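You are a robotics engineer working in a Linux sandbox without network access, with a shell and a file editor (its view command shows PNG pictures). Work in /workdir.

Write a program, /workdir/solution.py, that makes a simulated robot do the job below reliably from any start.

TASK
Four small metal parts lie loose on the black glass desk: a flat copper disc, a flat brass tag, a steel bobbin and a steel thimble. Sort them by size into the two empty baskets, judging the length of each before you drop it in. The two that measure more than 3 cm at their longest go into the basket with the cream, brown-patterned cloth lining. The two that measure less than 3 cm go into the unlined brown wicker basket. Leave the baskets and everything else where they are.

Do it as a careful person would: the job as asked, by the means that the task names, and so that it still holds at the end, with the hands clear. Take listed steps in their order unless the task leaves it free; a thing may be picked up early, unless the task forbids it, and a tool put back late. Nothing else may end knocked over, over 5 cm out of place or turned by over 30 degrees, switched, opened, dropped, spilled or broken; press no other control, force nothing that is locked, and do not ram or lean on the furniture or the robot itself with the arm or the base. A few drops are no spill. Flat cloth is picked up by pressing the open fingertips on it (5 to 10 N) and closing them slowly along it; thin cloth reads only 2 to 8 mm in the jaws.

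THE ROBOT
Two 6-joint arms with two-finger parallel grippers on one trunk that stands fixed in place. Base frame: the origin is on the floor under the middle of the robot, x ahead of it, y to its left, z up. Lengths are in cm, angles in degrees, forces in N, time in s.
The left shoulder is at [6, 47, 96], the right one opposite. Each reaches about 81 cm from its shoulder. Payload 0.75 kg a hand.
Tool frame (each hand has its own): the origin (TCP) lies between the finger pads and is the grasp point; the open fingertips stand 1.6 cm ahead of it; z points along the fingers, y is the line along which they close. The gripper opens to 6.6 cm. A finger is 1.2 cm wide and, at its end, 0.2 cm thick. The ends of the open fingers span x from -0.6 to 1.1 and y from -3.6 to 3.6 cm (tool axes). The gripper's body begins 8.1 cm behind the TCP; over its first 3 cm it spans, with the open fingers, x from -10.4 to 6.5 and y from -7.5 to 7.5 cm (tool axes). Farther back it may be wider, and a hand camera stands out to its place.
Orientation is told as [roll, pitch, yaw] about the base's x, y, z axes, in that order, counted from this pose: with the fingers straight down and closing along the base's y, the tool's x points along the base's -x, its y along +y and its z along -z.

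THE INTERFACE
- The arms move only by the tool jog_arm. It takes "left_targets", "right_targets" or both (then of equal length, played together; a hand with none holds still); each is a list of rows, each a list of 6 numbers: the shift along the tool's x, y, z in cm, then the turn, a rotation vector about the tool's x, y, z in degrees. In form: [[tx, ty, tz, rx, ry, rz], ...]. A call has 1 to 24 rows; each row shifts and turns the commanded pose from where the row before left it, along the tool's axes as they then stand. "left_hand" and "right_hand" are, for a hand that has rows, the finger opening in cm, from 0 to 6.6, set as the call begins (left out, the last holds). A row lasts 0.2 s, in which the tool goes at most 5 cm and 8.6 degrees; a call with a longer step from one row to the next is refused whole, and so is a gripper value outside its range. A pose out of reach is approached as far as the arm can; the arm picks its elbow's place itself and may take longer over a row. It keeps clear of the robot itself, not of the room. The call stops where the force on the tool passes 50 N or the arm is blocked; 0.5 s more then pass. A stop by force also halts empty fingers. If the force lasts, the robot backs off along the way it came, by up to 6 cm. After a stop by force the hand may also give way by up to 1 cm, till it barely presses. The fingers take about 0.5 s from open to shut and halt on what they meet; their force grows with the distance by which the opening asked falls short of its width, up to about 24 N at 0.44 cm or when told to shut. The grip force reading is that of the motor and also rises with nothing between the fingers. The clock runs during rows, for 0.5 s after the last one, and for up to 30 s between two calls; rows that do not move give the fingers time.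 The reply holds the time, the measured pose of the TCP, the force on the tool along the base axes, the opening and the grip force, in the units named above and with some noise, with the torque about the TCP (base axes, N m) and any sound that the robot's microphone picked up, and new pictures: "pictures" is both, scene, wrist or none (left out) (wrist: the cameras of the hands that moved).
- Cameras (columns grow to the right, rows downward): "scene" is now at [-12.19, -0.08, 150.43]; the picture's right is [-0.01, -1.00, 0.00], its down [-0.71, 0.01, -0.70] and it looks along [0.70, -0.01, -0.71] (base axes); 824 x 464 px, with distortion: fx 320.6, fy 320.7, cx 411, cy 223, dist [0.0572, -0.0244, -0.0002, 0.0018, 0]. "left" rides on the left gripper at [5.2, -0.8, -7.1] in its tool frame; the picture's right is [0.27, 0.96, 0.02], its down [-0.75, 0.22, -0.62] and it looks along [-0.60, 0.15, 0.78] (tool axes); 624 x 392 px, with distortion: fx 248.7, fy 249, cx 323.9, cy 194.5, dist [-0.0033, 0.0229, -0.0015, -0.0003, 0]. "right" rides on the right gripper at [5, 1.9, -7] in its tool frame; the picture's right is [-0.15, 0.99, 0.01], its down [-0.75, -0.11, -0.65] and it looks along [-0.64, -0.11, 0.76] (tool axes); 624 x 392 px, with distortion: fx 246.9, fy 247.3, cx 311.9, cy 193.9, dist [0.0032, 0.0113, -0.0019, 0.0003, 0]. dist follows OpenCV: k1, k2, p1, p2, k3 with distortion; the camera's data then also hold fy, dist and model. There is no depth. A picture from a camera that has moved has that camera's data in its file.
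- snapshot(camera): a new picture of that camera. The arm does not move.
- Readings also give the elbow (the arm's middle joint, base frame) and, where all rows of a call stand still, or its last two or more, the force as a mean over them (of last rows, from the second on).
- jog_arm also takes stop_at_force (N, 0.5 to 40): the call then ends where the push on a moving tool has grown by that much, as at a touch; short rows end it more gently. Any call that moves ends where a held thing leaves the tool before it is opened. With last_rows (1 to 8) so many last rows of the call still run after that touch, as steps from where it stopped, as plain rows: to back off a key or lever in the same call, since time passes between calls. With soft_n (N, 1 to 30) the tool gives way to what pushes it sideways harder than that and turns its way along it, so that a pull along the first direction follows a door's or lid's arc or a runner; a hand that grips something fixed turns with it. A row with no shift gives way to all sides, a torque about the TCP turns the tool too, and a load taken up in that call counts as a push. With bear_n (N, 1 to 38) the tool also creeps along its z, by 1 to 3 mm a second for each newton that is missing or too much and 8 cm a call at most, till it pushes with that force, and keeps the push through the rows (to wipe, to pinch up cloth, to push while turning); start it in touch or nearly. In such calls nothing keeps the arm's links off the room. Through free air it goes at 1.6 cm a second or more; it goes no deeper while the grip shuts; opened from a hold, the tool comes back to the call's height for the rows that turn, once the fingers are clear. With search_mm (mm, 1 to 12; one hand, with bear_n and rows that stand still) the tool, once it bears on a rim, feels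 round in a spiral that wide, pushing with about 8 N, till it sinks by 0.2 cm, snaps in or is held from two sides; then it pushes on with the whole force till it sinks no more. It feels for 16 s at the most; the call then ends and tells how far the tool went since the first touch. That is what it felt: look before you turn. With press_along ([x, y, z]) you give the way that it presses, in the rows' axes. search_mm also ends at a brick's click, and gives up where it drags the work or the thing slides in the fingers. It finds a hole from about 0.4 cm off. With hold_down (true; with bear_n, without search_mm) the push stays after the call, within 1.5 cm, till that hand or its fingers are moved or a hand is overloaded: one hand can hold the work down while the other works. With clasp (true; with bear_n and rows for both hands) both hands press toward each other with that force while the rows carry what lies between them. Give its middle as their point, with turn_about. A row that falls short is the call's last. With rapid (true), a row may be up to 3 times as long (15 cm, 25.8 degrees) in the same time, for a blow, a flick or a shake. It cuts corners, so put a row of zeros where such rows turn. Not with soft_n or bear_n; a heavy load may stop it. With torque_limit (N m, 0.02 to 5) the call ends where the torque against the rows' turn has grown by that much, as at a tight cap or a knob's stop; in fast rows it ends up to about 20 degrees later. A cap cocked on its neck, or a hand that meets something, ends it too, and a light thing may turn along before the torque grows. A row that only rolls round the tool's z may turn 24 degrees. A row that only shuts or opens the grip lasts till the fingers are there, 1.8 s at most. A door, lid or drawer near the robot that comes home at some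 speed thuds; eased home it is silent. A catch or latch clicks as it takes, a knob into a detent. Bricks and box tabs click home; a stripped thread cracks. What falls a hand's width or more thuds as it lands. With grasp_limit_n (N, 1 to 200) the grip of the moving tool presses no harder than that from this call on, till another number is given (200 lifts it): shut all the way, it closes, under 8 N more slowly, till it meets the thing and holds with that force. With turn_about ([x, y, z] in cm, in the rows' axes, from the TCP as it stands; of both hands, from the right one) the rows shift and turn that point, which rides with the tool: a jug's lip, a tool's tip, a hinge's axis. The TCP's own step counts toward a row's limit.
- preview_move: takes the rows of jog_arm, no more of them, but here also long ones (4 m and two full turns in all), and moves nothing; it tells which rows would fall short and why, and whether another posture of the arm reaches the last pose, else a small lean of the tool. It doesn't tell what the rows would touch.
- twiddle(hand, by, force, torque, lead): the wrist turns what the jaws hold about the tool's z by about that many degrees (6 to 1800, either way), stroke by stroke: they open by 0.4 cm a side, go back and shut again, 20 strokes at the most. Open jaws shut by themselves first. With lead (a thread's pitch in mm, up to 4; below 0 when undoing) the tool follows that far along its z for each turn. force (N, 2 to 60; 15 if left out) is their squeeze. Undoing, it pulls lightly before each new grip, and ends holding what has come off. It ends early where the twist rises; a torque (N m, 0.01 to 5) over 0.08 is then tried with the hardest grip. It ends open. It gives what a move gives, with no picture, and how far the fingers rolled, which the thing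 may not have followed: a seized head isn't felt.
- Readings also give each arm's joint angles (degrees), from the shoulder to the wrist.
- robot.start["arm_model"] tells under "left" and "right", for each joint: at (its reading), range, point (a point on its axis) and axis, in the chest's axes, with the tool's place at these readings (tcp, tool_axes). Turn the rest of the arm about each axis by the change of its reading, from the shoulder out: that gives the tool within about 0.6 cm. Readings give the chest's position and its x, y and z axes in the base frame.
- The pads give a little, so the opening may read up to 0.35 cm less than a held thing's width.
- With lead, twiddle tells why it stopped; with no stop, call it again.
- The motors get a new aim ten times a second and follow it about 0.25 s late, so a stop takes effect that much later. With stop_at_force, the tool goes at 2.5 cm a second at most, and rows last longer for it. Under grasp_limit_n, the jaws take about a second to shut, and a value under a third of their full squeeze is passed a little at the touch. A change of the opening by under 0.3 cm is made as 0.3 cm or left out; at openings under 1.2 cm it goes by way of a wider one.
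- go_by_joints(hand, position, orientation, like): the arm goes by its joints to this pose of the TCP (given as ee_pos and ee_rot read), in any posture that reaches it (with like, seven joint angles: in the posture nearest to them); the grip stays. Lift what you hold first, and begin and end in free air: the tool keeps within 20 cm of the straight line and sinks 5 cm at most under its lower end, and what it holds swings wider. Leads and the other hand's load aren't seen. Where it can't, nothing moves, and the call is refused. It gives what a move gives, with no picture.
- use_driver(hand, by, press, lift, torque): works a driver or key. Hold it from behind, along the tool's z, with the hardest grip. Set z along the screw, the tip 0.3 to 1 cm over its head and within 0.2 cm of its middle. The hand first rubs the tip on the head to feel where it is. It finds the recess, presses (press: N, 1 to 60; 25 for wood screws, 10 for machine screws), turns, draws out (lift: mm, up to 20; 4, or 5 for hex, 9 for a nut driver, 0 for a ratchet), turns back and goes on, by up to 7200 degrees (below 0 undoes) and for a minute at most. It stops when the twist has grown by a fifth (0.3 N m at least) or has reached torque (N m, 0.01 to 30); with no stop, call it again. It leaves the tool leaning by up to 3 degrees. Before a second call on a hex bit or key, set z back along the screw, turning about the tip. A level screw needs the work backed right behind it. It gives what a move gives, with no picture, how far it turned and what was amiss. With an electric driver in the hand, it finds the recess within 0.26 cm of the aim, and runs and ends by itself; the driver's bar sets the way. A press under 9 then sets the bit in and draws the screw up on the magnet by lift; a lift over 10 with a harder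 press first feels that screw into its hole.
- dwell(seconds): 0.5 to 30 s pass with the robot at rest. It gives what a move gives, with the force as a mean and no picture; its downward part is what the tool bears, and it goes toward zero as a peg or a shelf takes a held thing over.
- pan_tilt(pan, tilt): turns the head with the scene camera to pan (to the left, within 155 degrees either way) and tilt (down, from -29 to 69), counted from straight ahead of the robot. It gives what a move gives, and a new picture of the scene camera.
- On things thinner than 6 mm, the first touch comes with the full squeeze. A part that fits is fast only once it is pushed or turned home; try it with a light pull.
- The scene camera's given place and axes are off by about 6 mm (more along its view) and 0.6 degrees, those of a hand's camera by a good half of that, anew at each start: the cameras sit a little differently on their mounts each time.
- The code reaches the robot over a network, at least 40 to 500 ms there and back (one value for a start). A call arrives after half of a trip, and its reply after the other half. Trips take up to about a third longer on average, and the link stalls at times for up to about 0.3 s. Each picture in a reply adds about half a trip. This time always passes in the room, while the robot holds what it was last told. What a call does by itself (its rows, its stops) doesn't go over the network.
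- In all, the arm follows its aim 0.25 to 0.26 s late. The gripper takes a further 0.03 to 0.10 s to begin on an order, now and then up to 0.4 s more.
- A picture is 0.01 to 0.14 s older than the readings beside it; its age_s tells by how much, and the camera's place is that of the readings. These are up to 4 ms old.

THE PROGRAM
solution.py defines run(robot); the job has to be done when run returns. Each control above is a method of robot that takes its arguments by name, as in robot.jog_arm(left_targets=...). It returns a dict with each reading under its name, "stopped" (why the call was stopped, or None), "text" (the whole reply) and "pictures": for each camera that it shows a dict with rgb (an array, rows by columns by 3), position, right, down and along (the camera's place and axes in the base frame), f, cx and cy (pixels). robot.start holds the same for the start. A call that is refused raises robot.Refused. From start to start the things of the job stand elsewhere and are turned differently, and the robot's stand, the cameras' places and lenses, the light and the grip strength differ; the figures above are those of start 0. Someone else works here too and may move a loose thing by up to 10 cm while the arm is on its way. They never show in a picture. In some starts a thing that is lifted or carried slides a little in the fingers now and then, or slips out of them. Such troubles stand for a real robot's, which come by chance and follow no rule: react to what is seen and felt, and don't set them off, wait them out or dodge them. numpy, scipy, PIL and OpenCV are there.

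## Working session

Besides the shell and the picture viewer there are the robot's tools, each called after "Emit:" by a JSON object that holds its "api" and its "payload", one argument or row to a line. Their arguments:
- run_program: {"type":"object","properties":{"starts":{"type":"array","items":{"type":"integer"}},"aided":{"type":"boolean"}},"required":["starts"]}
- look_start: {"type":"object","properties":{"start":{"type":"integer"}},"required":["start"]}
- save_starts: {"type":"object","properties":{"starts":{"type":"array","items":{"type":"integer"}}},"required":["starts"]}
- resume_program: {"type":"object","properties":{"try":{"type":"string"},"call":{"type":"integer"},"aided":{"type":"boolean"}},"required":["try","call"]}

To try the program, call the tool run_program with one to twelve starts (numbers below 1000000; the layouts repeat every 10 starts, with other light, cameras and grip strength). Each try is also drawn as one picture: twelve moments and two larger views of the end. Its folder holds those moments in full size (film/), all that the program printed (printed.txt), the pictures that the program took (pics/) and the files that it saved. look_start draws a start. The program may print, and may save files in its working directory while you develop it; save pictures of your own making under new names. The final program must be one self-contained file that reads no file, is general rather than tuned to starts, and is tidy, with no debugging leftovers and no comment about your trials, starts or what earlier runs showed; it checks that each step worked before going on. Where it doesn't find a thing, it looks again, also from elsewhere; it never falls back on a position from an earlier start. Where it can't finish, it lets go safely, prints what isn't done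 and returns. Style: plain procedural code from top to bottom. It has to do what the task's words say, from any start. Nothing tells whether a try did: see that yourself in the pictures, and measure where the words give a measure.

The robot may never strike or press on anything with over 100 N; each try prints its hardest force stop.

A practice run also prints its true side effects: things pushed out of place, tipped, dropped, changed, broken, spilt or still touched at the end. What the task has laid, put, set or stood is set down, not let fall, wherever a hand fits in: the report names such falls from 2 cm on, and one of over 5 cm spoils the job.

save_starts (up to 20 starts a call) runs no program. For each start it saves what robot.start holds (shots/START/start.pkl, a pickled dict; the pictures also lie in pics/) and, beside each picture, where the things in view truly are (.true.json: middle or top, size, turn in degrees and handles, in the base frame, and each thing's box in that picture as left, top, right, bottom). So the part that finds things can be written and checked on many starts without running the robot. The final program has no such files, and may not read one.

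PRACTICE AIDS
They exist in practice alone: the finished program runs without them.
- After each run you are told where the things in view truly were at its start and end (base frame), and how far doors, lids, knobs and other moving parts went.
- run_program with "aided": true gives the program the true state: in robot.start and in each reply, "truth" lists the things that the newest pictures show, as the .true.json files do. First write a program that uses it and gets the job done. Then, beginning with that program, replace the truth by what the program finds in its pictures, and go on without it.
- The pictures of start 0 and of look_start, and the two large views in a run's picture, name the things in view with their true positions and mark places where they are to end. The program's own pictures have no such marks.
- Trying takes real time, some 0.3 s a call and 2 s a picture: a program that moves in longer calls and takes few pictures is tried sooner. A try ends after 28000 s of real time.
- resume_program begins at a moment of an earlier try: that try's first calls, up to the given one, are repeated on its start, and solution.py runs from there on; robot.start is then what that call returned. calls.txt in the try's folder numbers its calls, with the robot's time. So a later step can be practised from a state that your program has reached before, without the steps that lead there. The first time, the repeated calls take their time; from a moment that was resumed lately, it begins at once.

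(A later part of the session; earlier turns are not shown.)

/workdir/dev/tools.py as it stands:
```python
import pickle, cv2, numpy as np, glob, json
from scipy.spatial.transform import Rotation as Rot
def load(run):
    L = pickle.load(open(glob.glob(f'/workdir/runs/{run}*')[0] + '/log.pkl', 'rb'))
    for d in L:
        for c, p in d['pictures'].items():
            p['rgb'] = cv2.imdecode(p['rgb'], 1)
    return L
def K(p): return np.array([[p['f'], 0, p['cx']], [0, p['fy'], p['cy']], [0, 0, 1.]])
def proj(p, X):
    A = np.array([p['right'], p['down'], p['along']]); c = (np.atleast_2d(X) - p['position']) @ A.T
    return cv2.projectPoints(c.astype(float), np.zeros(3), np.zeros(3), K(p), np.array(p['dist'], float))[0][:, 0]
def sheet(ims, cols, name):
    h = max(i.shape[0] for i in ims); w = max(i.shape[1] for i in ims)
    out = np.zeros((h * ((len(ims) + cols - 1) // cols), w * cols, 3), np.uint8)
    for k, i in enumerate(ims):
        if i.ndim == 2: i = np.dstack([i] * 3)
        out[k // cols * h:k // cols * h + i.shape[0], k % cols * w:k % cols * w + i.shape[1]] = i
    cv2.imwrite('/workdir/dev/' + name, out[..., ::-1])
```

```bash
cd /workdir; for s in 3 0 7; do echo == $s; grep -E "^(view|down|touch|shut|lift|over|in |open|out)" runs/004_start$s/printed.txt | head -18 | sed -E 's/left t [0-9.]+ cmd \[[^]]*\]//' | cut -c1-170; done; cd dev; python3 -c "
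from tools import *
ims=[]
for s in (0,7,3):
  L=load('004_start%d'%s)
  for tag in ('touch','shut','lift','in'):
    d=[d for d in L if d['tag']==tag][0]
    ims.append(cv2.resize(d['pictures']['left']['rgb'],None,fx=.7,fy=.7,interpolation=cv2.INTER_AREA))
sheet(ims,4,'a.png')
"
```

```text
== 3
view  err [-0.35  0.46 -0.09] rot [-0.4  0.4  0.5] F [-14.7, 6.0, -2.3] w 6.6 None
view  err [-0.27  0.29  0.16] rot [-0.3  0.5  0.4] F [-14.9, 6.7, 1.5] w 6.6 None
view  err [0.41 0.02 0.69] rot [-0.7 -0.8  0.2] F [4.2, -1.3, 6.6] w 5.61 None
down 0.6 -> 2.69  err [0.4  0.04 0.7 ] rot [-0.7 -0.7  0.2] F [3.8, -0.6, 6.1] w 5.61 None
down 0.2 -> 1.30  err [0.41 0.03 0.72] rot [-0.7 -0.7  0.2] F [4.5, -0.8, 6.4] w 5.61 None
down -0.2 -> 0.92  err [0.38 0.03 0.69] rot [-0.7 -0.7  0.2] F [4.7, -1.3, 5.9] w 5.61 None
down -0.6 -> 0.49  err [0.36 0.02 0.68] rot [-0.6 -0.6  0.1] F [0.8, 1.2, 7.9] w 5.61 None
down -1.0 -> 0.08  err [0.39 0.01 1.05] rot [-0.7 -0.7 -0.2] F [-8.1, 4.4, 16.5] w 5.58 None
down -1.4 -> 0.05  err [0.39 0.01 1.45] rot [-0.7 -0.7 -0.2] F [-6.3, 3.8, 21.1] w 5.58 None
down -1.8 -> 0.05  err [0.43 0.02 1.84] rot [-0.7 -0.8 -0.6] F [-3.1, 4.0, 29.3] w 5.58 None
down -2.2 -> 0.04  err [0.46 0.01 2.23] rot [-0.7 -0.9 -0.9] F [-6.9, 5.7, 35.2] w 5.58 None
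touch  err [0.46 0.01 2.23] rot [-0.7 -0.9 -0.9] F [-5.7, 4.9, 35.8] w 5.58 None
shut  err [ 0.11 -1.    2.19] rot [-1.5 -0.9 -1.2] F [-11.1, -0.8, 34.7] w 3.37 None
lift  err [ 0.21 -0.1  -1.25] rot [0.3 1.9 0.1] F [0.5, 2.2, -10.0] w 3.37 None
over  err [-0.17 -0.21 -0.09] rot [-0.2  0.3 -0.3] F [-33.2, 8.9, -8.3] w 3.37 None
in  err [-0.36 -0.22 -0.08] rot [-0.2  0.8  0. ] F [26.5, -7.8, -0.2] w 0.0 stopped in row 6 (left hand): the held thing left the tool; the commanded pose is now the meas
open  err [-0.42 -0.22 -0.06] rot [-0.1  1.1  0. ] F [2.0, -1.9, -1.7] w 5.0 None
out  err [-0.34 -0.22 -1.26] rot [ 0.3  2.3 -0.1] F [-3.9, 0.9, -9.9] w 5.0 None
== 0
view  err [0.   0.1  0.15] rot [-0.1  0.1  0.2] F [-18.9, 18.4, -4.9] w 6.61 None
view  err [-0.07  0.18  0.2 ] rot [0.1 0.4 0.1] F [-17.9, 17.1, -0.4] w 6.61 None
view  err [ 0.23 -0.17  0.72] rot [-0.5 -0.2  0.1] F [3.5, -2.3, 5.6] w 5.6 None
down 0.6 -> 2.72  err [ 0.21 -0.2   0.75] rot [-0.6 -0.3  0.1] F [2.5, -2.8, 5.7] w 5.6 None
down 0.2 -> 1.35  err [ 0.22 -0.22  0.58] rot [-0.5 -0.2  0.1] F [3.2, -3.7, 5.3] w 5.6 None
down -0.2 -> 0.78  err [ 0.21 -0.22  0.6 ] rot [-0.5 -0.2  0.1] F [4.1, -4.1, 5.4] w 5.6 None
down -0.6 -> 0.40  err [ 0.19 -0.23  0.61] rot [-0.4 -0.2  0.2] F [3.5, -3.1, 5.9] w 5.6 None
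down -1.0 -> 0.01  err [ 0.21 -0.24  1.  ] rot [-0.5 -0.2  0.5] F [1.9, -1.5, 9.3] w 5.6 None
down -1.4 -> 0.00  err [ 0.24 -0.25  1.39] rot [-0.6 -0.3  0.8] F [-1.2, 1.2, 14.2] w 5.6 None
down -1.8 -> -0.01  err [ 0.26 -0.29  1.77] rot [-0.5 -0.5  1. ] F [5.5, -5.3, 20.5] w 5.6 None
down -2.2 -> -0.03  err [ 0.27 -0.3   2.16] rot [-0.5 -0.5  1.2] F [0.2, -1.2, 24.5] w 5.6 None
touch  err [ 0.27 -0.3   2.16] rot [-0.5 -0.5  1.2] F [1.2, -1.6, 24.5] w 5.6 None
shut  err [0.96 0.19 2.15] rot [-0.5 -1.2  1.5] F [7.0, -3.5, 23.1] w 3.39 None
lift  err [-0.1   0.11 -2.1 ] rot [ 1.4  1.7 -0. ] F [0.0, 1.1, -8.7] w 3.39 None
over  err [-0.1  -0.07  0.09] rot [-0.5  0.3 -0.1] F [-7.2, 1.9, 0.4] w 3.39 None
in  err [-0.17 -0.04  0.14] rot [-0.4  0.4  0. ] F [-23.6, 8.6, 1.9] w 3.39 None
open  err [ 0.02 -0.15  0.16] rot [-0.5  0.3  0. ] F [-27.5, 9.4, 0.9] w 4.99 None
out  err [-0.18 -0.08 -2.36] rot [ 0.3  2.7 -0.1] F [-1.2, -1.6, -7.0] w 4.99 None
== 7
view  err [-0.15  0.1   0.16] rot [-0.4 -0.   0.6] F [-10.8, 11.3, -3.2] w 6.6 None
view  err [-0.24  0.22  0.17] rot [0.1 0.1 0.3] F [-10.6, 10.8, 1.5] w 6.6 None
view  err [ 0.11 -0.2   0.53] rot [-0.4 -0.1 -0.2] F [2.5, -2.5, 5.4] w 5.6 None
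down 0.6 -> 2.53  err [ 0.1  -0.21  0.62] rot [-0.4 -0.1 -0.2] F [2.8, -1.7, 5.3] w 5.6 None
down 0.2 -> 1.22  err [ 0.14 -0.2   0.62] rot [-0.4 -0.1 -0.1] F [1.1, -2.2, 5.8] w 5.6 None
down -0.2 -> 0.82  err [ 0.15 -0.2   0.6 ] rot [-0.4 -0.1 -0.1] F [1.7, -3.1, 5.8] w 5.6 None
down -0.6 -> 0.40  err [ 0.16 -0.21  0.72] rot [-0.4 -0.1 -0.2] F [2.4, -2.7, 7.8] w 5.59 None
down -1.0 -> 0.12  err [ 0.19 -0.23  1.1 ] rot [-0.6 -0.3 -0.5] F [3.7, -3.0, 17.8] w 5.59 None
down -1.4 -> 0.10  err [ 0.19 -0.24  1.5 ] rot [-0.7 -0.4 -0.5] F [1.3, -0.2, 22.2] w 5.58 None
down -1.8 -> 0.10  err [ 0.19 -0.24  1.89] rot [-0.8 -0.5 -0.5] F [-0.5, 2.5, 24.6] w 5.58 None
down -2.2 -> 0.09  err [ 0.2  -0.26  2.29] rot [-0.8 -0.6 -0.7] F [-2.8, 4.0, 31.6] w 5.58 None
touch  err [ 0.21 -0.26  2.29] rot [-0.8 -0.6 -0.8] F [-3.3, 3.6, 30.6] w 5.58 None
shut  err [-0.43 -1.    2.25] rot [-1.6 -0.1 -0.9] F [-14.0, 7.6, 28.4] w 3.4 None
lift  err [-0.17  0.09 -1.49] rot [ 1.1  1.6 -0.1] F [-0.2, 0.6, -9.3] w 3.37 None
over  err [-0.12 -0.11 -0.06] rot [-0.4  0.2 -0.2] F [-26.7, 6.1, -5.8] w 3.37 None
in  err [-0.14 -0.12  0.16] rot [-0.4  0.5 -0.1] F [-14.2, 3.0, 3.2] w 3.37 None
open  err [-0.14 -0.12  0.18] rot [-0.4  0.4 -0.1] F [-18.9, 5.2, -2.3] w 4.97 None
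out  err [-0.18 -0.06 -2.38] rot [ 0.2  2.6 -0.1] F [0.1, 0.0, -8.2] w 4.97 None
```

View /workdir/dev/a.png

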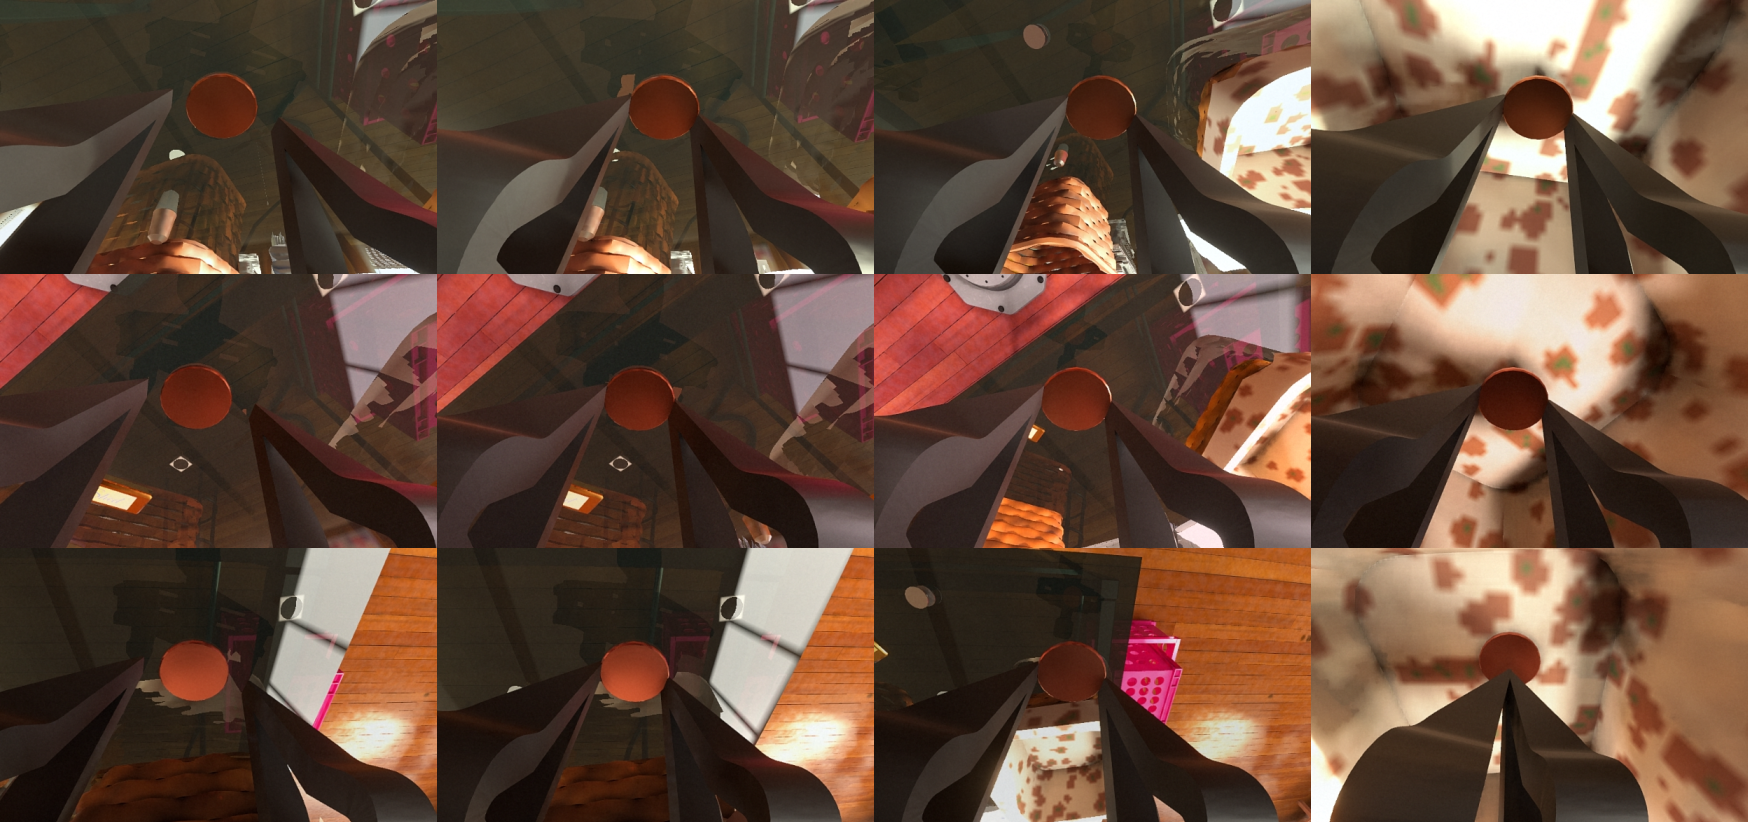

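```bash
cd /workdir; cat > dev/mot.py <<'EOF'
import numpy as np, cv2, pickle, os, time
from scipy.spatial.transform import Rotation as Rot
DOWN = np.diag([-1.0, 1.0, -1.0])
SHOULDER = {"left": np.array([6.0, 47.0, 96.0]), "right": np.array([6.0, -47.0, 96.0])}
UP = np.array([0.0, 0.0, 1.0])
UPPER_ARM, FOREARM, WRIST_BACK = 30.6, 30.0, 20.0
REACH = 59.3
TIP = np.array([0.2, 0.0, 1.6])
LOG = []
AIM = {}
LAST = {}
def log(tag, r, **kw):
    d = dict(r); d['tag'] = tag; d.update(kw)
    d['pictures'] = {c: dict(p, rgb=cv2.imencode('.png', np.asarray(p['rgb'], np.uint8))[1]) for c, p in (r.get('pictures') or {}).items()}
    LOG.append(d)
def save():
    pickle.dump(LOG, open('log.pkl', 'wb'))
def unit(v):
    return v / np.linalg.norm(v, axis=-1, keepdims=True)
def pose_of(r, h):
    return np.array(r[h + "_ee_pos"], float), Rot.from_euler("xyz", r[h + "_ee_rot"], degrees=True).as_matrix() @ DOWN
def forearm(h, p, z):
    w = p - WRIST_BACK * z - SHOULDER[h]
    d = np.linalg.norm(w, axis=-1, keepdims=True)
    slope = np.arcsin(w[..., 2:] / d) - np.arccos(np.clip((d * d + FOREARM ** 2 - UPPER_ARM ** 2) / (2 * d * FOREARM), -1, 1))
    return unit(w * [1, 1, 0]) * np.cos(slope) + UP * np.sin(slope), d[..., 0]
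def wrist_roll(h, p, R):
    hinge = np.cross(forearm(h, p, R[..., 2])[0], R[..., 2])
    return np.arctan2((hinge * R[..., 0]).sum(-1), (hinge * R[..., 1]).sum(-1))
def frame(h, p, z, roll):
    hinge = unit(np.cross(forearm(h, p, z)[0], z))
    y = hinge * np.cos(roll) + np.cross(z, hinge) * np.sin(roll)
    return np.stack([np.cross(y, z), y, z], -1)
def within_reach(h, p, z):
    w = p - WRIST_BACK * z - SHOULDER[h]
    excess = np.hypot(w[0], w[1]) - np.sqrt(REACH ** 2 - w[2] ** 2)
    return p - unit(w * [1, 1, 0]) * max(excess, 0)
def move(robot, h, p1, R1, tag='', step=3.0, **kw):
    p0, R0 = AIM[h]
    p1 = within_reach(h, np.array(p1, float), R1[:, 2])
    r0, r1 = wrist_roll(h, p0, R0), wrist_roll(h, p1, R1)
    n = int(np.linalg.norm(p1 - p0) / step) + 1
    while True:
        rows, p, R = [], p0, R0
        for t in np.arange(1, n + 1) / n:
            z = unit(R0[:, 2] * (1 - t) + R1[:, 2] * t)
            q = within_reach(h, p0 * (1 - t) + p1 * t, z)
            Q = frame(h, q, z, r0 * (1 - t) + r1 * t)
            rows.append(np.r_[R.T @ (q - p), Rot.from_matrix(R.T @ Q).as_rotvec(degrees=True)])
            p, R = q, Q
        if np.linalg.norm(np.array(rows)[:, 3:], axis=1).max() < 8.3: break
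        n += 1 + n // 8
    rows = np.array(rows).tolist() + [[0.0] * 6]
    pics = kw.pop('pictures', None)
    AIM[h] = p, R
    while rows:
        k = dict(kw)
        if len(rows) <= 24 and pics: k['pictures'] = pics
        r = robot.jog_arm(**{h + '_targets': rows[:24]}, **k)
        rows = rows[24:]
        if r['stopped']:
            AIM[h] = pose_of(r, h); print(tag, r['stopped']); break
    log(tag, r, cmd=(p, R), hand=h)
    return r
def park(robot, h):
    p = SHOULDER[h] + [17, 17 * np.sign(SHOULDER[h][1]), 19]
    return move(robot, h, p, frame(h, p, -UP, 0.0), 'park', step=4.5)
EOF
cat > dev/e4.py <<'EOF'
def run(robot):
    s = robot.start; log('start', s)
    T = {t['name']: t for t in s['truth']}
    rng = np.random.default_rng(int(s['pictures']['left']['f'] * 10))
    for h in SHOULDER: AIM[h] = pose_of(s, h)
    for h in SHOULDER: park(robot, h)
    r = robot.snapshot(camera='scene'); log('scene', r)
    T.update({t['name']: t for t in r['truth']})
    c = np.mean([T[n]['centre'] for n in ('lined basket', 'wicker basket')], 0)
    r = robot.pan_tilt(pan=float(np.degrees(np.arctan2(c[1], c[0] + 12))), tilt=45); log('scene', r)
    desk = T['lined basket']['foot_top_z'][0]
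    for h in SHOULDER:
        p, R = pose_of(s, h); cam = R.T @ (s['pictures'][h]['position'] - p)
        used = False
        for n in ('copper disc', 'brass fob', 'steel bobbin', 'thimble'):
            c = np.array(T[n]['centre']); d = (c - SHOULDER[h]) * [1, 1, 0]; dist = np.linalg.norm(d); d = d / dist
            if dist > (74 if h == 'left' else 64): continue
            used = True
            lean = max(np.radians(23), np.arcsin(np.clip((dist - 55) / 21.6, 0, 1)))
            if dist < 35: lean = np.radians(12)
            for k, (le, roll, ht, side) in enumerate([(lean, -160, 16.5, 0), (lean, -160, 16.5 if n == 'thimble' else 10, 4 if n == 'thimble' else 0),
                    (np.arcsin(np.clip((dist - 58) / 21.6, 0, 1)), rng.uniform(-120, 60), 16.5, 0)]):
                c = np.array(T[n]['centre'])
                if ht < 14 and min(np.linalg.norm(c[:2] - T[b]['centre'][:2]) for b in ('lined basket', 'wicker basket')) < 21: ht = 14
                z = d * np.sin(le) - UP * np.cos(le)
                p = np.r_[c[:2], desk + ht + 1.5]
                R = frame(h, within_reach(h, p, z), z, np.radians(roll))
                if k < 2: p[:2] -= (R @ cam)[:2]
                else: p -= d * ht * np.tan(le)
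                r = move(robot, h, p + np.cross(UP, d) * side, R, 'view', pictures='wrist')
                LOG[-1]['part'] = n; LOG[-1]['k'] = k
                T.update({t['name']: t for t in r['truth']})
        if used: park(robot, h)
    save()
EOF
cat dev/mot.py dev/e4.py > solution.py
```

```text
(no output)
```

Emit:
{"api": "run_program", "payload": {
  "starts": [20,21,22,23,24,25,26,27,28,29],
  "aided": true
}}

```text
start 20: the program ran to its end; ended at 80 s after 25 calls; force stops 0; side effects: none; picture: runs/005_start20/film.png
truly, at the start (base frame, cm): thimble middle [53.8, -1.1, 79.3], turned 122.0 degrees; wicker basket middle [66.0, -12.0, 83.9], turned 179.0 degrees; steel bobbin middle [39.0, 6.1, 78.7], turned 23.0 degrees; brass fob middle [35.9, 28.4, 78.3], turned -2.0 degrees; lined basket middle [60.0, 28.3, 82.4], turned -103.0 degrees; copper disc middle [46.4, 8.4, 78.3], turned -78.0 degrees
truly, at the end (base frame, cm): thimble middle [53.8, -1.1, 79.3], turned 122.0 degrees; wicker basket middle [70.1, -7.1, 83.9], turned 179.0 degrees; steel bobbin middle [39.0, 6.1, 78.7], turned 23.0 degrees; brass fob middle [35.9, 28.4, 78.3], turned -2.0 degrees; lined basket middle [60.0, 28.3, 82.4], turned -103.0 degrees; copper disc middle [46.4, 8.4, 78.3], turned -78.0 degrees

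start 21: the program ran to its end; ended at 57 s after 19 calls; force stops 0; side effects: none; picture: runs/005_start21/film.png
truly, at the start (base frame, cm): thimble middle [61.7, 3.7, 79.6], turned -70.0 degrees; wicker basket middle [62.4, -15.3, 84.5], turned -19.0 degrees; steel bobbin middle [49.1, 4.8, 79.1], turned -12.0 degrees; brass fob middle [42.7, 17.2, 78.7], turned 88.0 degrees; lined basket middle [77.3, 28.8, 83.0], turned -178.0 degrees; copper disc middle [50.2, 21.4, 78.7], turned 42.0 degrees
truly, at the end (base frame, cm): thimble middle [61.7, 3.7, 79.6], turned -70.0 degrees; wicker basket middle [62.4, -15.3, 84.5], turned -19.0 degrees; steel bobbin middle [49.1, 4.8, 79.1], turned -12.0 degrees; brass fob middle [42.7, 17.2, 78.7], turned 88.0 degrees; lined basket middle [77.3, 28.8, 83.0], turned -178.0 degrees; copper disc middle [50.2, 21.4, 78.7], turned 42.0 degrees

start 22: the program ran to its end; ended at 98 s after 29 calls; force stops 0; side effects: none; picture: runs/005_start22/film.png
truly, at the start (base frame, cm): thimble middle [63.5, 6.3, 79.6], turned -172.0 degrees; wicker basket middle [64.1, -10.2, 84.6], turned 10.0 degrees; steel bobbin middle [41.1, -7.2, 79.2], turned -139.0 degrees; brass fob middle [44.3, -0.1, 78.8], turned -166.0 degrees; lined basket middle [66.1, 23.7, 83.0], turned -45.0 degrees; copper disc middle [46.7, 24.6, 78.7], turned 84.0 degrees
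truly, at the end (base frame, cm): thimble middle [63.5, 6.3, 79.6], turned -172.0 degrees; wicker basket middle [64.1, -10.2, 84.6], turned 10.0 degrees; steel bobbin middle [41.1, -7.2, 79.2], turned -139.0 degrees; brass fob middle [44.3, -0.1, 78.8], turned -166.0 degrees; lined basket middle [66.1, 23.7, 83.0], turned -45.0 degrees; copper disc middle [46.7, 24.6, 78.7], turned 84.0 degrees

start 23: the program ran to its end; ended at 42 s after 17 calls; force stops 0; side effects: none; picture: runs/005_start23/film.png
truly, at the start (base frame, cm): thimble middle [66.4, 18.6, 80.0], turned 118.0 degrees; wicker basket middle [63.3, -15.7, 84.6], turned -21.0 degrees; steel bobbin middle [41.1, 18.4, 79.4], turned -54.0 degrees; brass fob middle [44.8, 8.9, 79.0], turned 22.0 degrees; lined basket middle [63.9, 30.4, 83.1], turned 2.0 degrees; copper disc middle [47.3, 32.8, 78.9], turned 114.0 degrees
truly, at the end (base frame, cm): thimble middle [66.4, 18.6, 80.0], turned 118.0 degrees; wicker basket middle [63.3, -15.7, 84.6], turned -21.0 degrees; steel bobbin middle [41.1, 18.4, 79.4], turned -54.0 degrees; brass fob middle [44.8, 8.9, 79.0], turned 22.0 degrees; lined basket middle [63.9, 30.4, 83.1], turned 2.0 degrees; copper disc middle [47.3, 32.8, 78.9], turned 114.0 degrees

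start 24: the program ran to its end; ended at 82 s after 25 calls; force stops 0; side effects: none; picture: runs/005_start24/film.png
truly, at the start (base frame, cm): thimble middle [63.3, 5.5, 78.7], turned 86.0 degrees; wicker basket middle [62.0, -17.5, 83.6], turned 90.0 degrees; steel bobbin middle [38.5, 0.6, 78.2], turned 180.0 degrees; brass fob middle [49.9, 16.6, 77.8], turned 36.0 degrees; lined basket middle [71.2, 20.9, 82.1], turned 179.0 degrees; copper disc middle [52.5, 1.3, 77.8], turned 138.0 degrees
truly, at the end (base frame, cm): thimble middle [63.3, 5.5, 78.7], turned 86.0 degrees; wicker basket middle [62.0, -17.5, 83.6], turned 90.0 degrees; steel bobbin middle [38.5, 0.6, 78.2], turned 180.0 degrees; brass fob middle [49.9, 16.6, 77.8], turned 36.0 degrees; lined basket middle [71.2, 20.9, 82.1], turned 179.0 degrees; copper disc middle [52.5, 1.3, 77.8], turned 138.0 degrees

start 25: the program ran to its end; ended at 94 s after 28 calls; force stops 0; side effects: none; picture: runs/005_start25/film.png
truly, at the start (base frame, cm): thimble middle [62.3, 3.7, 78.6], turned 76.0 degrees; wicker basket middle [73.8, -15.0, 83.1], turned -44.0 degrees; steel bobbin middle [42.3, 2.2, 78.0], turned -166.0 degrees; brass fob middle [52.5, 27.4, 77.6], turned 72.0 degrees; lined basket middle [73.2, 31.3, 81.6], turned -168.0 degrees; copper disc middle [62.2, 8.8, 77.6], turned -10.0 degrees
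truly, at the end (base frame, cm): thimble middle [62.3, 3.7, 78.6], turned 76.0 degrees; wicker basket middle [73.8, -15.0, 83.1], turned -44.0 degrees; steel bobbin middle [42.3, 2.2, 78.0], turned -166.0 degrees; brass fob middle [52.5, 27.4, 77.6], turned 72.0 degrees; lined basket middle [73.2, 31.3, 81.6], turned -168.0 degrees; copper disc middle [62.2, 8.8, 77.6], turned -10.0 degrees

start 26: the program ran to its end; ended at 51 s after 18 calls; force stops 0; side effects: none; picture: runs/005_start26/film.png
truly, at the start (base frame, cm): thimble middle [51.4, 40.6, 79.6], turned 145.0 degrees; wicker basket middle [64.1, 20.2, 84.4], turned -97.0 degrees; steel bobbin middle [30.9, 48.8, 79.2], turned -162.0 degrees; brass fob middle [51.5, 51.6, 78.8], turned -129.0 degrees; lined basket middle [65.8, 68.4, 83.0], turned -178.0 degrees; copper disc middle [41.4, 72.6, 78.7], turned -40.0 degrees
truly, at the end (base frame, cm): thimble middle [51.4, 40.6, 79.6], turned 145.0 degrees; wicker basket middle [64.1, 20.2, 84.4], turned -97.0 degrees; steel bobbin middle [30.9, 48.8, 79.2], turned -162.0 degrees; brass fob middle [51.5, 51.6, 78.8], turned -129.0 degrees; lined basket middle [65.8, 68.4, 83.0], turned -178.0 degrees; copper disc middle [41.4, 72.6, 78.7], turned -40.0 degrees

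start 27: the program ran to its end; ended at 88 s after 28 calls; force stops 0; side effects: none; picture: runs/005_start27/film.png
truly, at the start (base frame, cm): thimble middle [55.9, 14.4, 79.5], turned -99.0 degrees; wicker basket middle [59.1, -15.1, 84.2], turned -62.0 degrees; steel bobbin middle [39.4, -11.9, 79.1], turned -1.0 degrees; brass fob middle [43.1, 3.5, 78.7], turned 23.0 degrees; lined basket middle [60.9, 32.2, 82.7], turned 137.0 degrees; copper disc middle [40.5, 13.0, 78.6], turned 51.0 degrees
truly, at the end (base frame, cm): thimble middle [55.9, 14.4, 79.5], turned -99.0 degrees; wicker basket middle [59.1, -15.1, 84.2], turned -62.0 degrees; steel bobbin middle [39.4, -11.9, 79.1], turned -1.0 degrees; brass fob middle [43.1, 3.5, 78.7], turned 23.0 degrees; lined basket middle [60.9, 32.2, 82.7], turned 137.0 degrees; copper disc middle [40.5, 13.0, 78.6], turned 51.0 degrees

start 28: the program ran to its end; ended at 79 s after 25 calls; force stops 0; side effects: none; picture: runs/005_start28/film.png
truly, at the start (base frame, cm): thimble middle [66.0, 12.5, 79.2], turned 104.0 degrees; wicker basket middle [67.3, -9.5, 83.6], turned 39.0 degrees; steel bobbin middle [43.5, 1.8, 78.7], turned -17.0 degrees; brass fob middle [55.6, 16.6, 78.3], turned -91.0 degrees; lined basket middle [69.3, 28.1, 82.1], turned -96.0 degrees; copper disc middle [61.8, 9.4, 78.3], turned -122.0 degrees
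truly, at the end (base frame, cm): thimble middle [66.0, 12.5, 79.2], turned 104.0 degrees; wicker basket middle [67.3, -9.5, 83.6], turned 39.0 degrees; steel bobbin middle [43.5, 1.8, 78.7], turned -17.0 degrees; brass fob middle [55.6, 16.6, 78.3], turned -91.0 degrees; lined basket middle [69.3, 28.1, 82.1], turned -96.0 degrees; copper disc middle [61.8, 9.4, 78.3], turned -122.0 degrees

start 29: the program ran to its end; ended at 96 s after 28 calls; force stops 0; side effects: none; picture: runs/005_start29/film.png
truly, at the start (base frame, cm): thimble middle [52.8, 0.4, 79.4], turned 122.0 degrees; wicker basket middle [55.9, -18.6, 84.0], turned 26.0 degrees; steel bobbin middle [32.2, -14.3, 78.8], turned -100.0 degrees; brass fob middle [42.3, 11.6, 78.4], turned -54.0 degrees; lined basket middle [61.7, 21.5, 82.5], turned -146.0 degrees; copper disc middle [36.0, 3.8, 78.3], turned -63.0 degrees
truly, at the end (base frame, cm): thimble middle [52.8, 0.4, 79.4], turned 122.0 degrees; wicker basket middle [55.9, -18.6, 84.0], turned 26.0 degrees; steel bobbin middle [32.2, -14.3, 78.8], turned -100.0 degrees; brass fob middle [42.3, 11.6, 78.4], turned -54.0 degrees; lined basket middle [61.7, 21.5, 82.5], turned -146.0 degrees; copper disc middle [36.0, 3.8, 78.3], turned -63.0 degrees
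```

```bash
cd /workdir/dev; cat >> tools.py <<'EOF'
def rect(p, c, z, half, S):
    g = np.arange(-half, half, 1 / S) + .5 / S
    X = np.stack(np.broadcast_arrays(c[0] - g[:, None], c[1] - g[None], z), -1)
    u = proj(p, X.reshape(-1, 3)).reshape(len(g), len(g), 2).astype(np.float32)
    return cv2.remap(p['rgb'], u, None, cv2.INTER_CUBIC)
def with_truth(L):
    T = {}
    for d in L:
        if d['pictures']: T.update({t['name']: t for t in d.get('truth', [])})
        d['T'] = dict(T)
    return L
EOF
python3 -c "
from tools import *
ims=[]
for s in range(20,30):
  L=with_truth(load('005_start%d'%s))
  for n in ('thimble','steel bobbin','copper disc','brass fob'):
    d=L[4]; t=d['T'][n]; ims.append(rect(d['pictures']['scene'],t['centre'],t['foot_top_z'][0],5,11))
    for d in [d for d in L if d.get('part')==n][:3]:
      t=d['T'][n]; im=rect(d['pictures'][d['hand']],t['centre'],t['foot_top_z'][0],5,11); cv2.circle(im,(55,55),1,(0,255,0),-1); ims.append(im)
sheet(ims,16,'a.png')
"
```

```text
(no output)
```

View /workdir/dev/a.png

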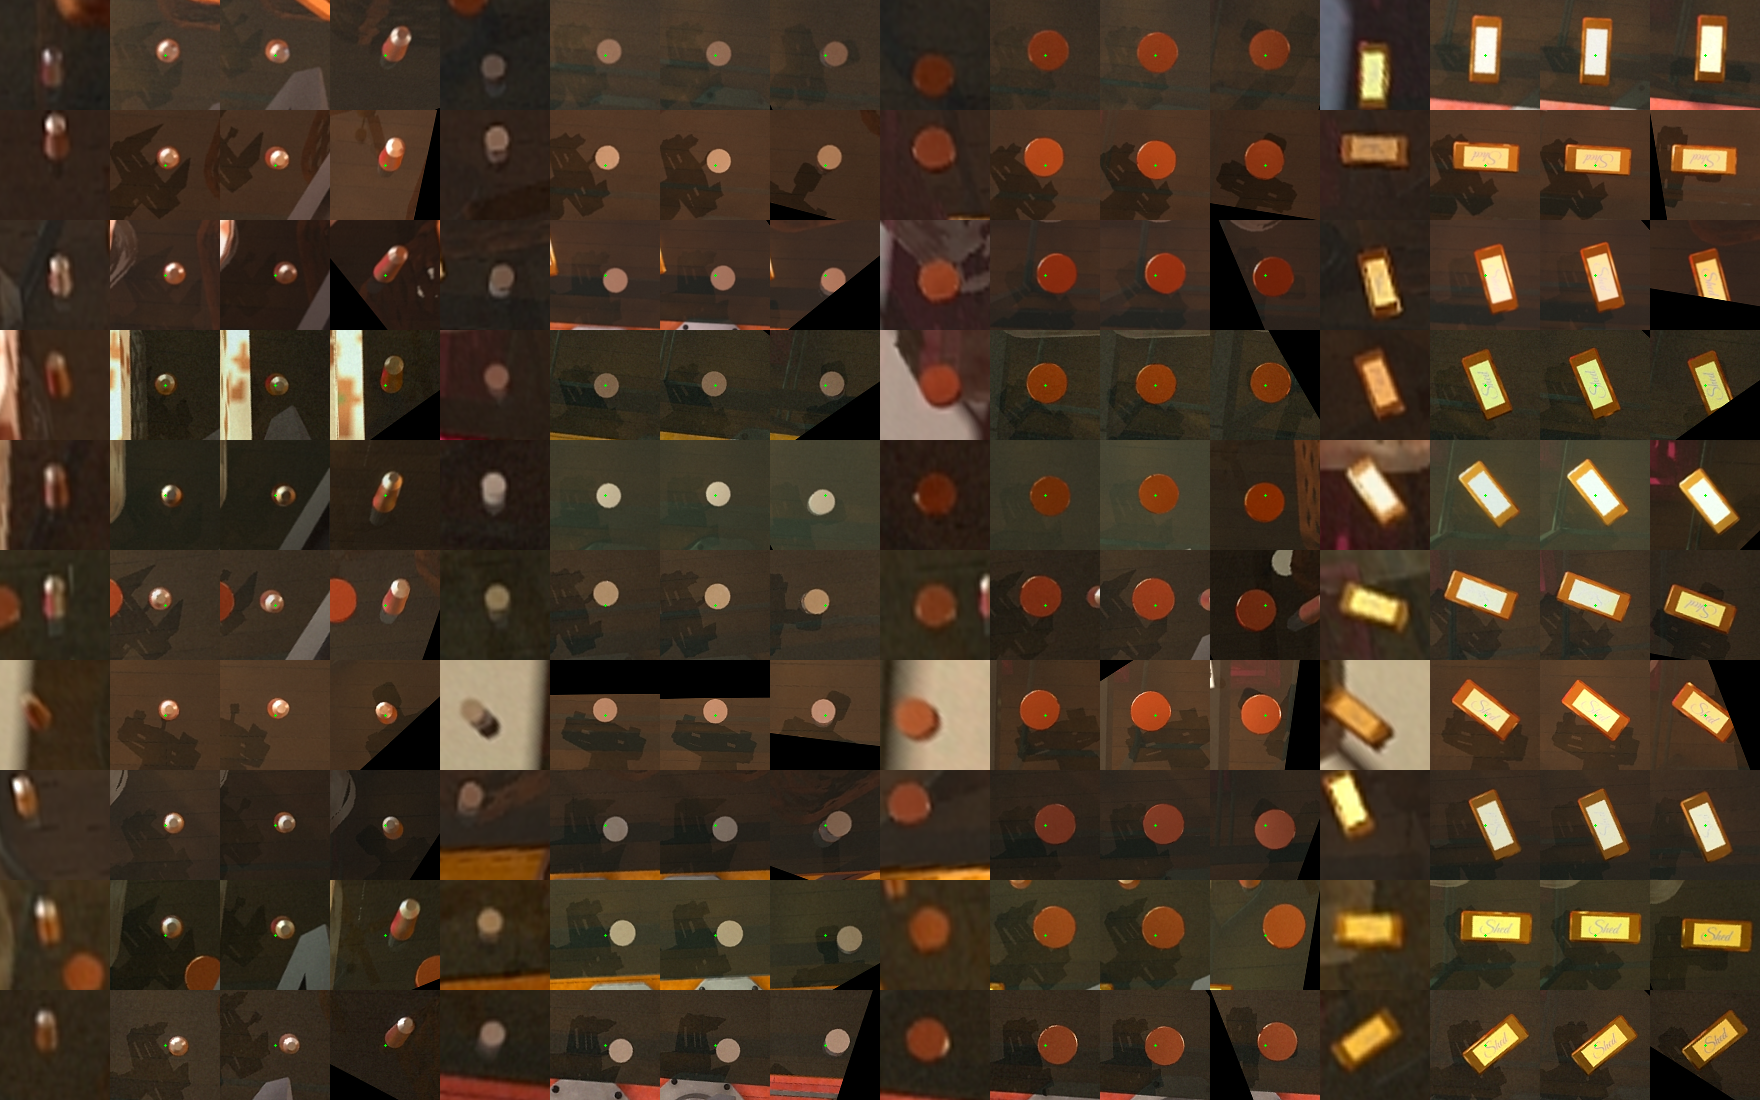

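```bash
cd /workdir/dev; python3 -c "
from tools import *
from mot import pose_of
ims=[]
for s in range(0,10):
  d=pickle.load(open(f'../shots/{s}/start.pkl','rb'))
  for h in ('left','right'):
    p=d['pictures'][h]; q,R=pose_of(d,h)
    S=40
    yy,xx=np.meshgrid(np.arange(-5.5,5.5,1/S),np.arange(2.5,-2.5,-1/S))
    X=q+xx[...,None]*R[:,0]+yy[...,None]*R[:,1]+1.6*R[:,2]
    u=proj(p,X.reshape(-1,3)).reshape(*xx.shape,2).astype(np.float32)
    im=cv2.remap(p['rgb'],u,None,cv2.INTER_CUBIC); im=(255*(im/255.)**.6).astype(np.uint8)
    for x in (-.6,0,.6):
      for y in (-3.3,3.3): cv2.circle(im,(int((y+5.5)*S),int((2.5-x)*S)),2,(0,255,0),-1)
    ims.append(im)
sheet(ims,4,'a.png')
"
```

```text
(no output)
```

View /workdir/dev/a.png

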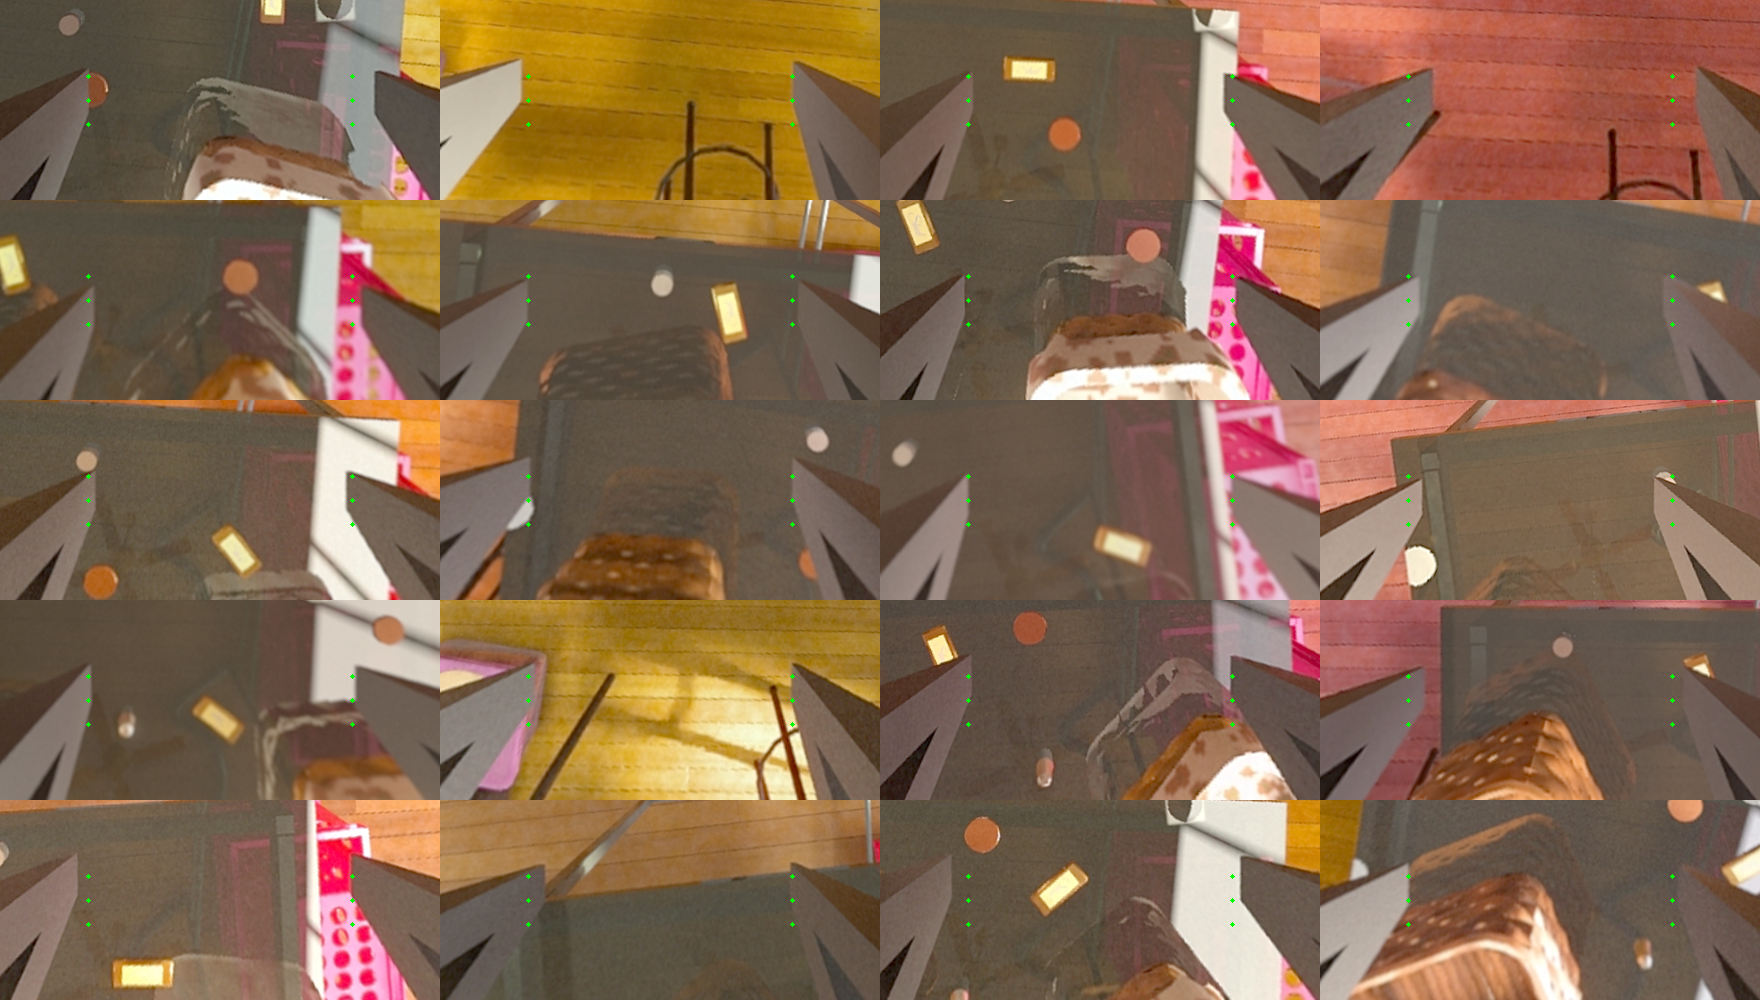

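```bash
cd /workdir/dev; cat > t2.py <<'EOF'
from tools import *
from mot import pose_of, unit
from scipy.optimize import minimize
from scipy.ndimage import map_coordinates
def project(p, c):
    x, y = c[..., 0] / c[..., 2], c[..., 1] / c[..., 2]
    k1, k2, p1, p2, k3 = p['dist']; r = x * x + y * y; g = 1 + r * (k1 + r * (k2 + r * k3))
    return np.stack([p['cx'] + p['f'] * (x * g + 2 * p1 * x * y + p2 * (r + 2 * x * x)), p['cy'] + p['fy'] * (y * g + p1 * (r + 2 * y * y) + 2 * p2 * x * y)], -1)
def tensor(rgb, s):
    im = cv2.GaussianBlur(np.sqrt(rgb.astype(np.float32) + 4), (0, 0), s)
    gx, gy = cv2.Sobel(im, -1, 1, 0) * s / 8, cv2.Sobel(im, -1, 0, 1) * s / 8
    a, b, m = (gx * gx - gy * gy).sum(-1), 2 * (gx * gy).sum(-1), (gx * gx + gy * gy).sum(-1)
    n = cv2.dilate(m, np.ones((int(4*s+1),)*2, np.uint8)) + 0.1 ** 2
    return np.dstack([a / n, b / n])
def sample(im, uv):
    return np.stack([map_coordinates(im[..., k], [uv[..., 1], uv[..., 0]], order=1) for k in range(2)], -1)
def edges(m):
    xa, xb, y0, ix, iy, ox, oy, yo = m
    t = np.linspace(0.08, .92, 10)[:, None]; P = []; D = []
    for s in (-1, 1):
        for a, b in (((xa, y0, 1.6), (xb, y0, 1.6)), ((xb, y0, 1.6), (ix, iy, -3)), ((xa, yo, 1.6), (ox, oy, -2))):
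            a, b = np.array(a) * [1, s, 1], np.array(b) * [1, s, 1]
            P.append(a + t * (b - a)); D.append(unit(b - a) + 0 * t)
    return np.vstack(P), np.vstack(D)
def score(v, m, sh, k):
    P, D = edges(m); sh = np.asarray(sh)[..., None, :]
    u = project(v['p'], (P - v['c'] - sh) @ v['A']); d = unit(project(v['p'], (P + D * .01 - v['c']) @ v['A']) - project(v['p'], (P - v['c']) @ v['A']))
    t = sample(v['t'][k], u)
    return (t[..., 0] * (d[:, 1] ** 2 - d[:, 0] ** 2) - t[..., 1] * 2 * d[:, 0] * d[:, 1]).mean(-1)
V = []
S = [pickle.load(open(f'../shots/{s}/start.pkl', 'rb')) for s in range(20)] + [load('005_start%d' % s)[0] for s in range(20, 30)]
for d in S:
    for h in ('left', 'right'):
        p = d['pictures'][h]; q, R = pose_of(d, h)
        V.append(dict(p=p, c=R.T @ (p['position'] - q), A=R.T @ np.array([p['right'], p['down'], p['along']]).T, t=[tensor(p['rgb'], 2.5), tensor(p['rgb'], 1.2)]))
m = np.array([.77, -.1, 3.3, -1.25, 3.62, 1.4, 4.6, 3.45])
g = np.arange(-1, 1.01, .125); G = np.stack(np.meshgrid(g, g, g), -1).reshape(-1, 3)
for it in range(7):
    k = 0 if it < 3 else 1
    for v in V:
        s0 = G[(score(v, m, G, 0) - .05*(G**2).sum(1)).argmax()]
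        r = minimize(lambda x: -score(v, m, x, k), s0, method='Nelder-Mead', options=dict(initial_simplex=s0 + np.r_[np.zeros((1, 3)), np.eye(3) * .08], xatol=.005, fatol=1e-3))
        v['s'], v['q'] = r.x, -r.fun
    sh = np.array([v['s'] for v in V]); mu = sh.mean(0)
    print(it, mu.round(3), sh.std(0).round(2), np.percentile([v['q'] for v in V], [0, 10, 50, 90]).round(2), m.round(2))
    m = minimize(lambda x: -sum(score(v, x, v['s'] - mu * [1, 0, 1] * .5, k) for v in V), m, method='Nelder-Mead', options=dict(initial_simplex=m + np.r_[np.zeros((1, 8)), np.eye(8) * .1], xatol=.005, fatol=1e-2)).x
ims = []
for v in V[::5]:
    im = v['p']['rgb'].copy()
    for u in project(v['p'], (edges(m)[0] - v['c'] - v['s']) @ v['A']): cv2.circle(im, tuple(np.round(u).astype(int)), 1, (0, 255, 0), -1)
    ims.append(im[70:300, 110:520])
sheet(ims, 4, 'a.png')
EOF
time python3 t2.py
```

```text
0 [ 0.171  0.01  -0.077] [0.36 0.22 0.41] [0.38 0.48 0.57 0.63] [ 0.77 -0.1   3.3  -1.25  3.62  1.4   4.6   3.45]
1 [ 0.086  0.011 -0.025] [0.35 0.21 0.4 ] [0.48 0.62 0.71 0.79] [ 0.72 -0.01  3.28 -1.66  3.72  1.61  3.75  3.59]
2 [ 0.041  0.01  -0.007] [0.35 0.21 0.4 ] [0.48 0.63 0.72 0.8 ] [ 0.71 -0.05  3.27 -1.75  3.75  1.57  3.75  3.57]
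3 [ 0.011  0.011 -0.01 ] [0.35 0.21 0.4 ] [0.46 0.64 0.74 0.82] [ 0.7  -0.07  3.27 -1.77  3.75  1.55  3.75  3.56]
4 [ 0.014  0.016 -0.021] [0.35 0.22 0.41] [0.44 0.68 0.75 0.83] [ 0.79 -0.09  3.27 -1.8   3.76  1.55  3.73  3.44]
5 [ 0.009  0.013 -0.016] [0.34 0.22 0.41] [0.48 0.69 0.76 0.82] [ 0.79 -0.1   3.27 -1.81  3.76  1.55  3.72  3.43]
6 [-0.004  0.008  0.007] [0.35 0.21 0.4 ] [0.63 0.69 0.76 0.82] [ 0.79 -0.1   3.27 -1.82  3.76  1.56  3.72  3.43]
real	0m38.054s
user	0m36.404s
sys	0m1.774s
```

View /workdir/dev/a.png

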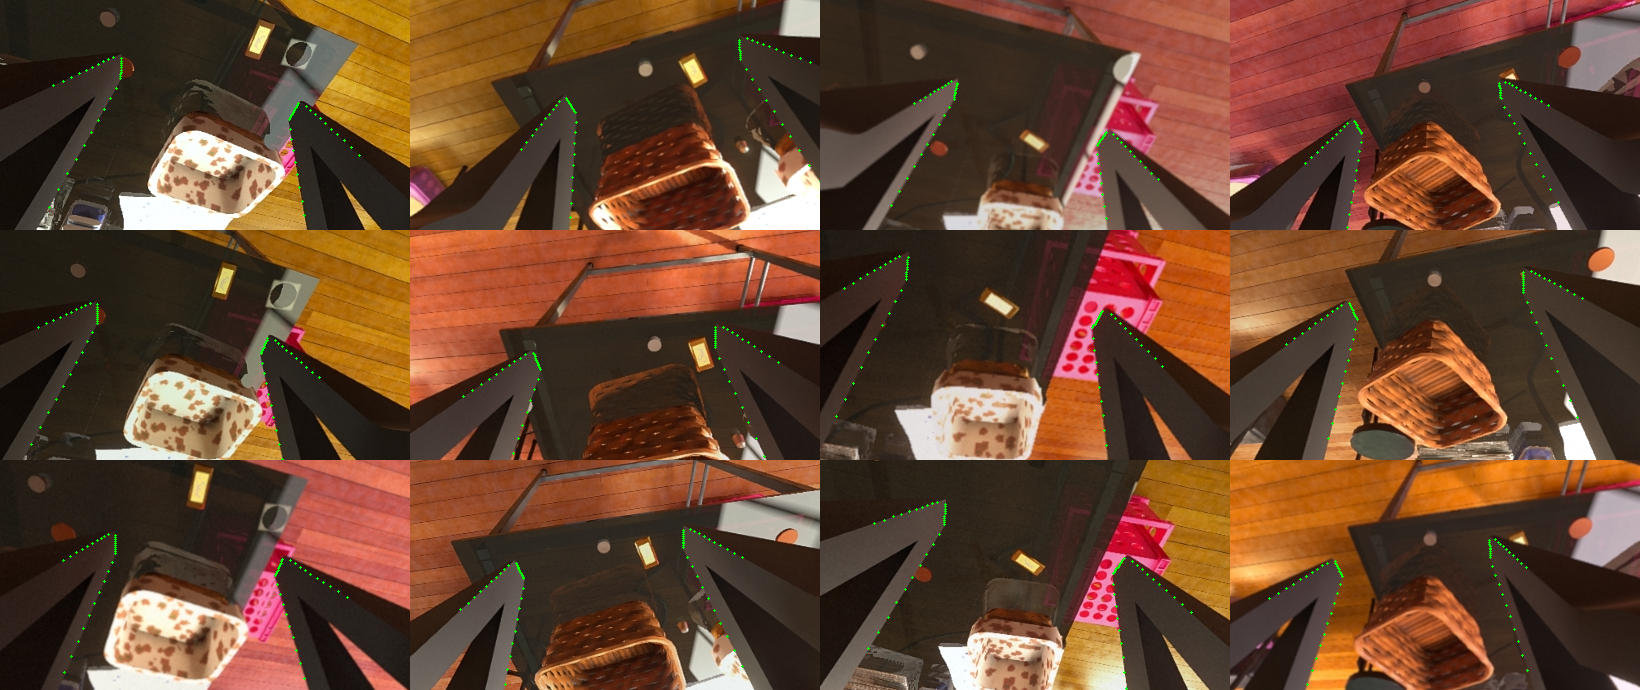

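```bash
cd /workdir/dev; python3 -c "
from tools import *
ims=[]
for s in range(20,30):
  L=with_truth(load('005_start%d'%s))
  for n in ('lined basket','wicker basket'):
    d=L[4]; t=d['T'][n]; ims.append(rect(d['pictures']['scene'],t['centre'],t['foot_top_z'][1],22,7))
sheet(ims[0::2]+ims[1::2],5,'a.png')
"
```

```text
(no output)
```

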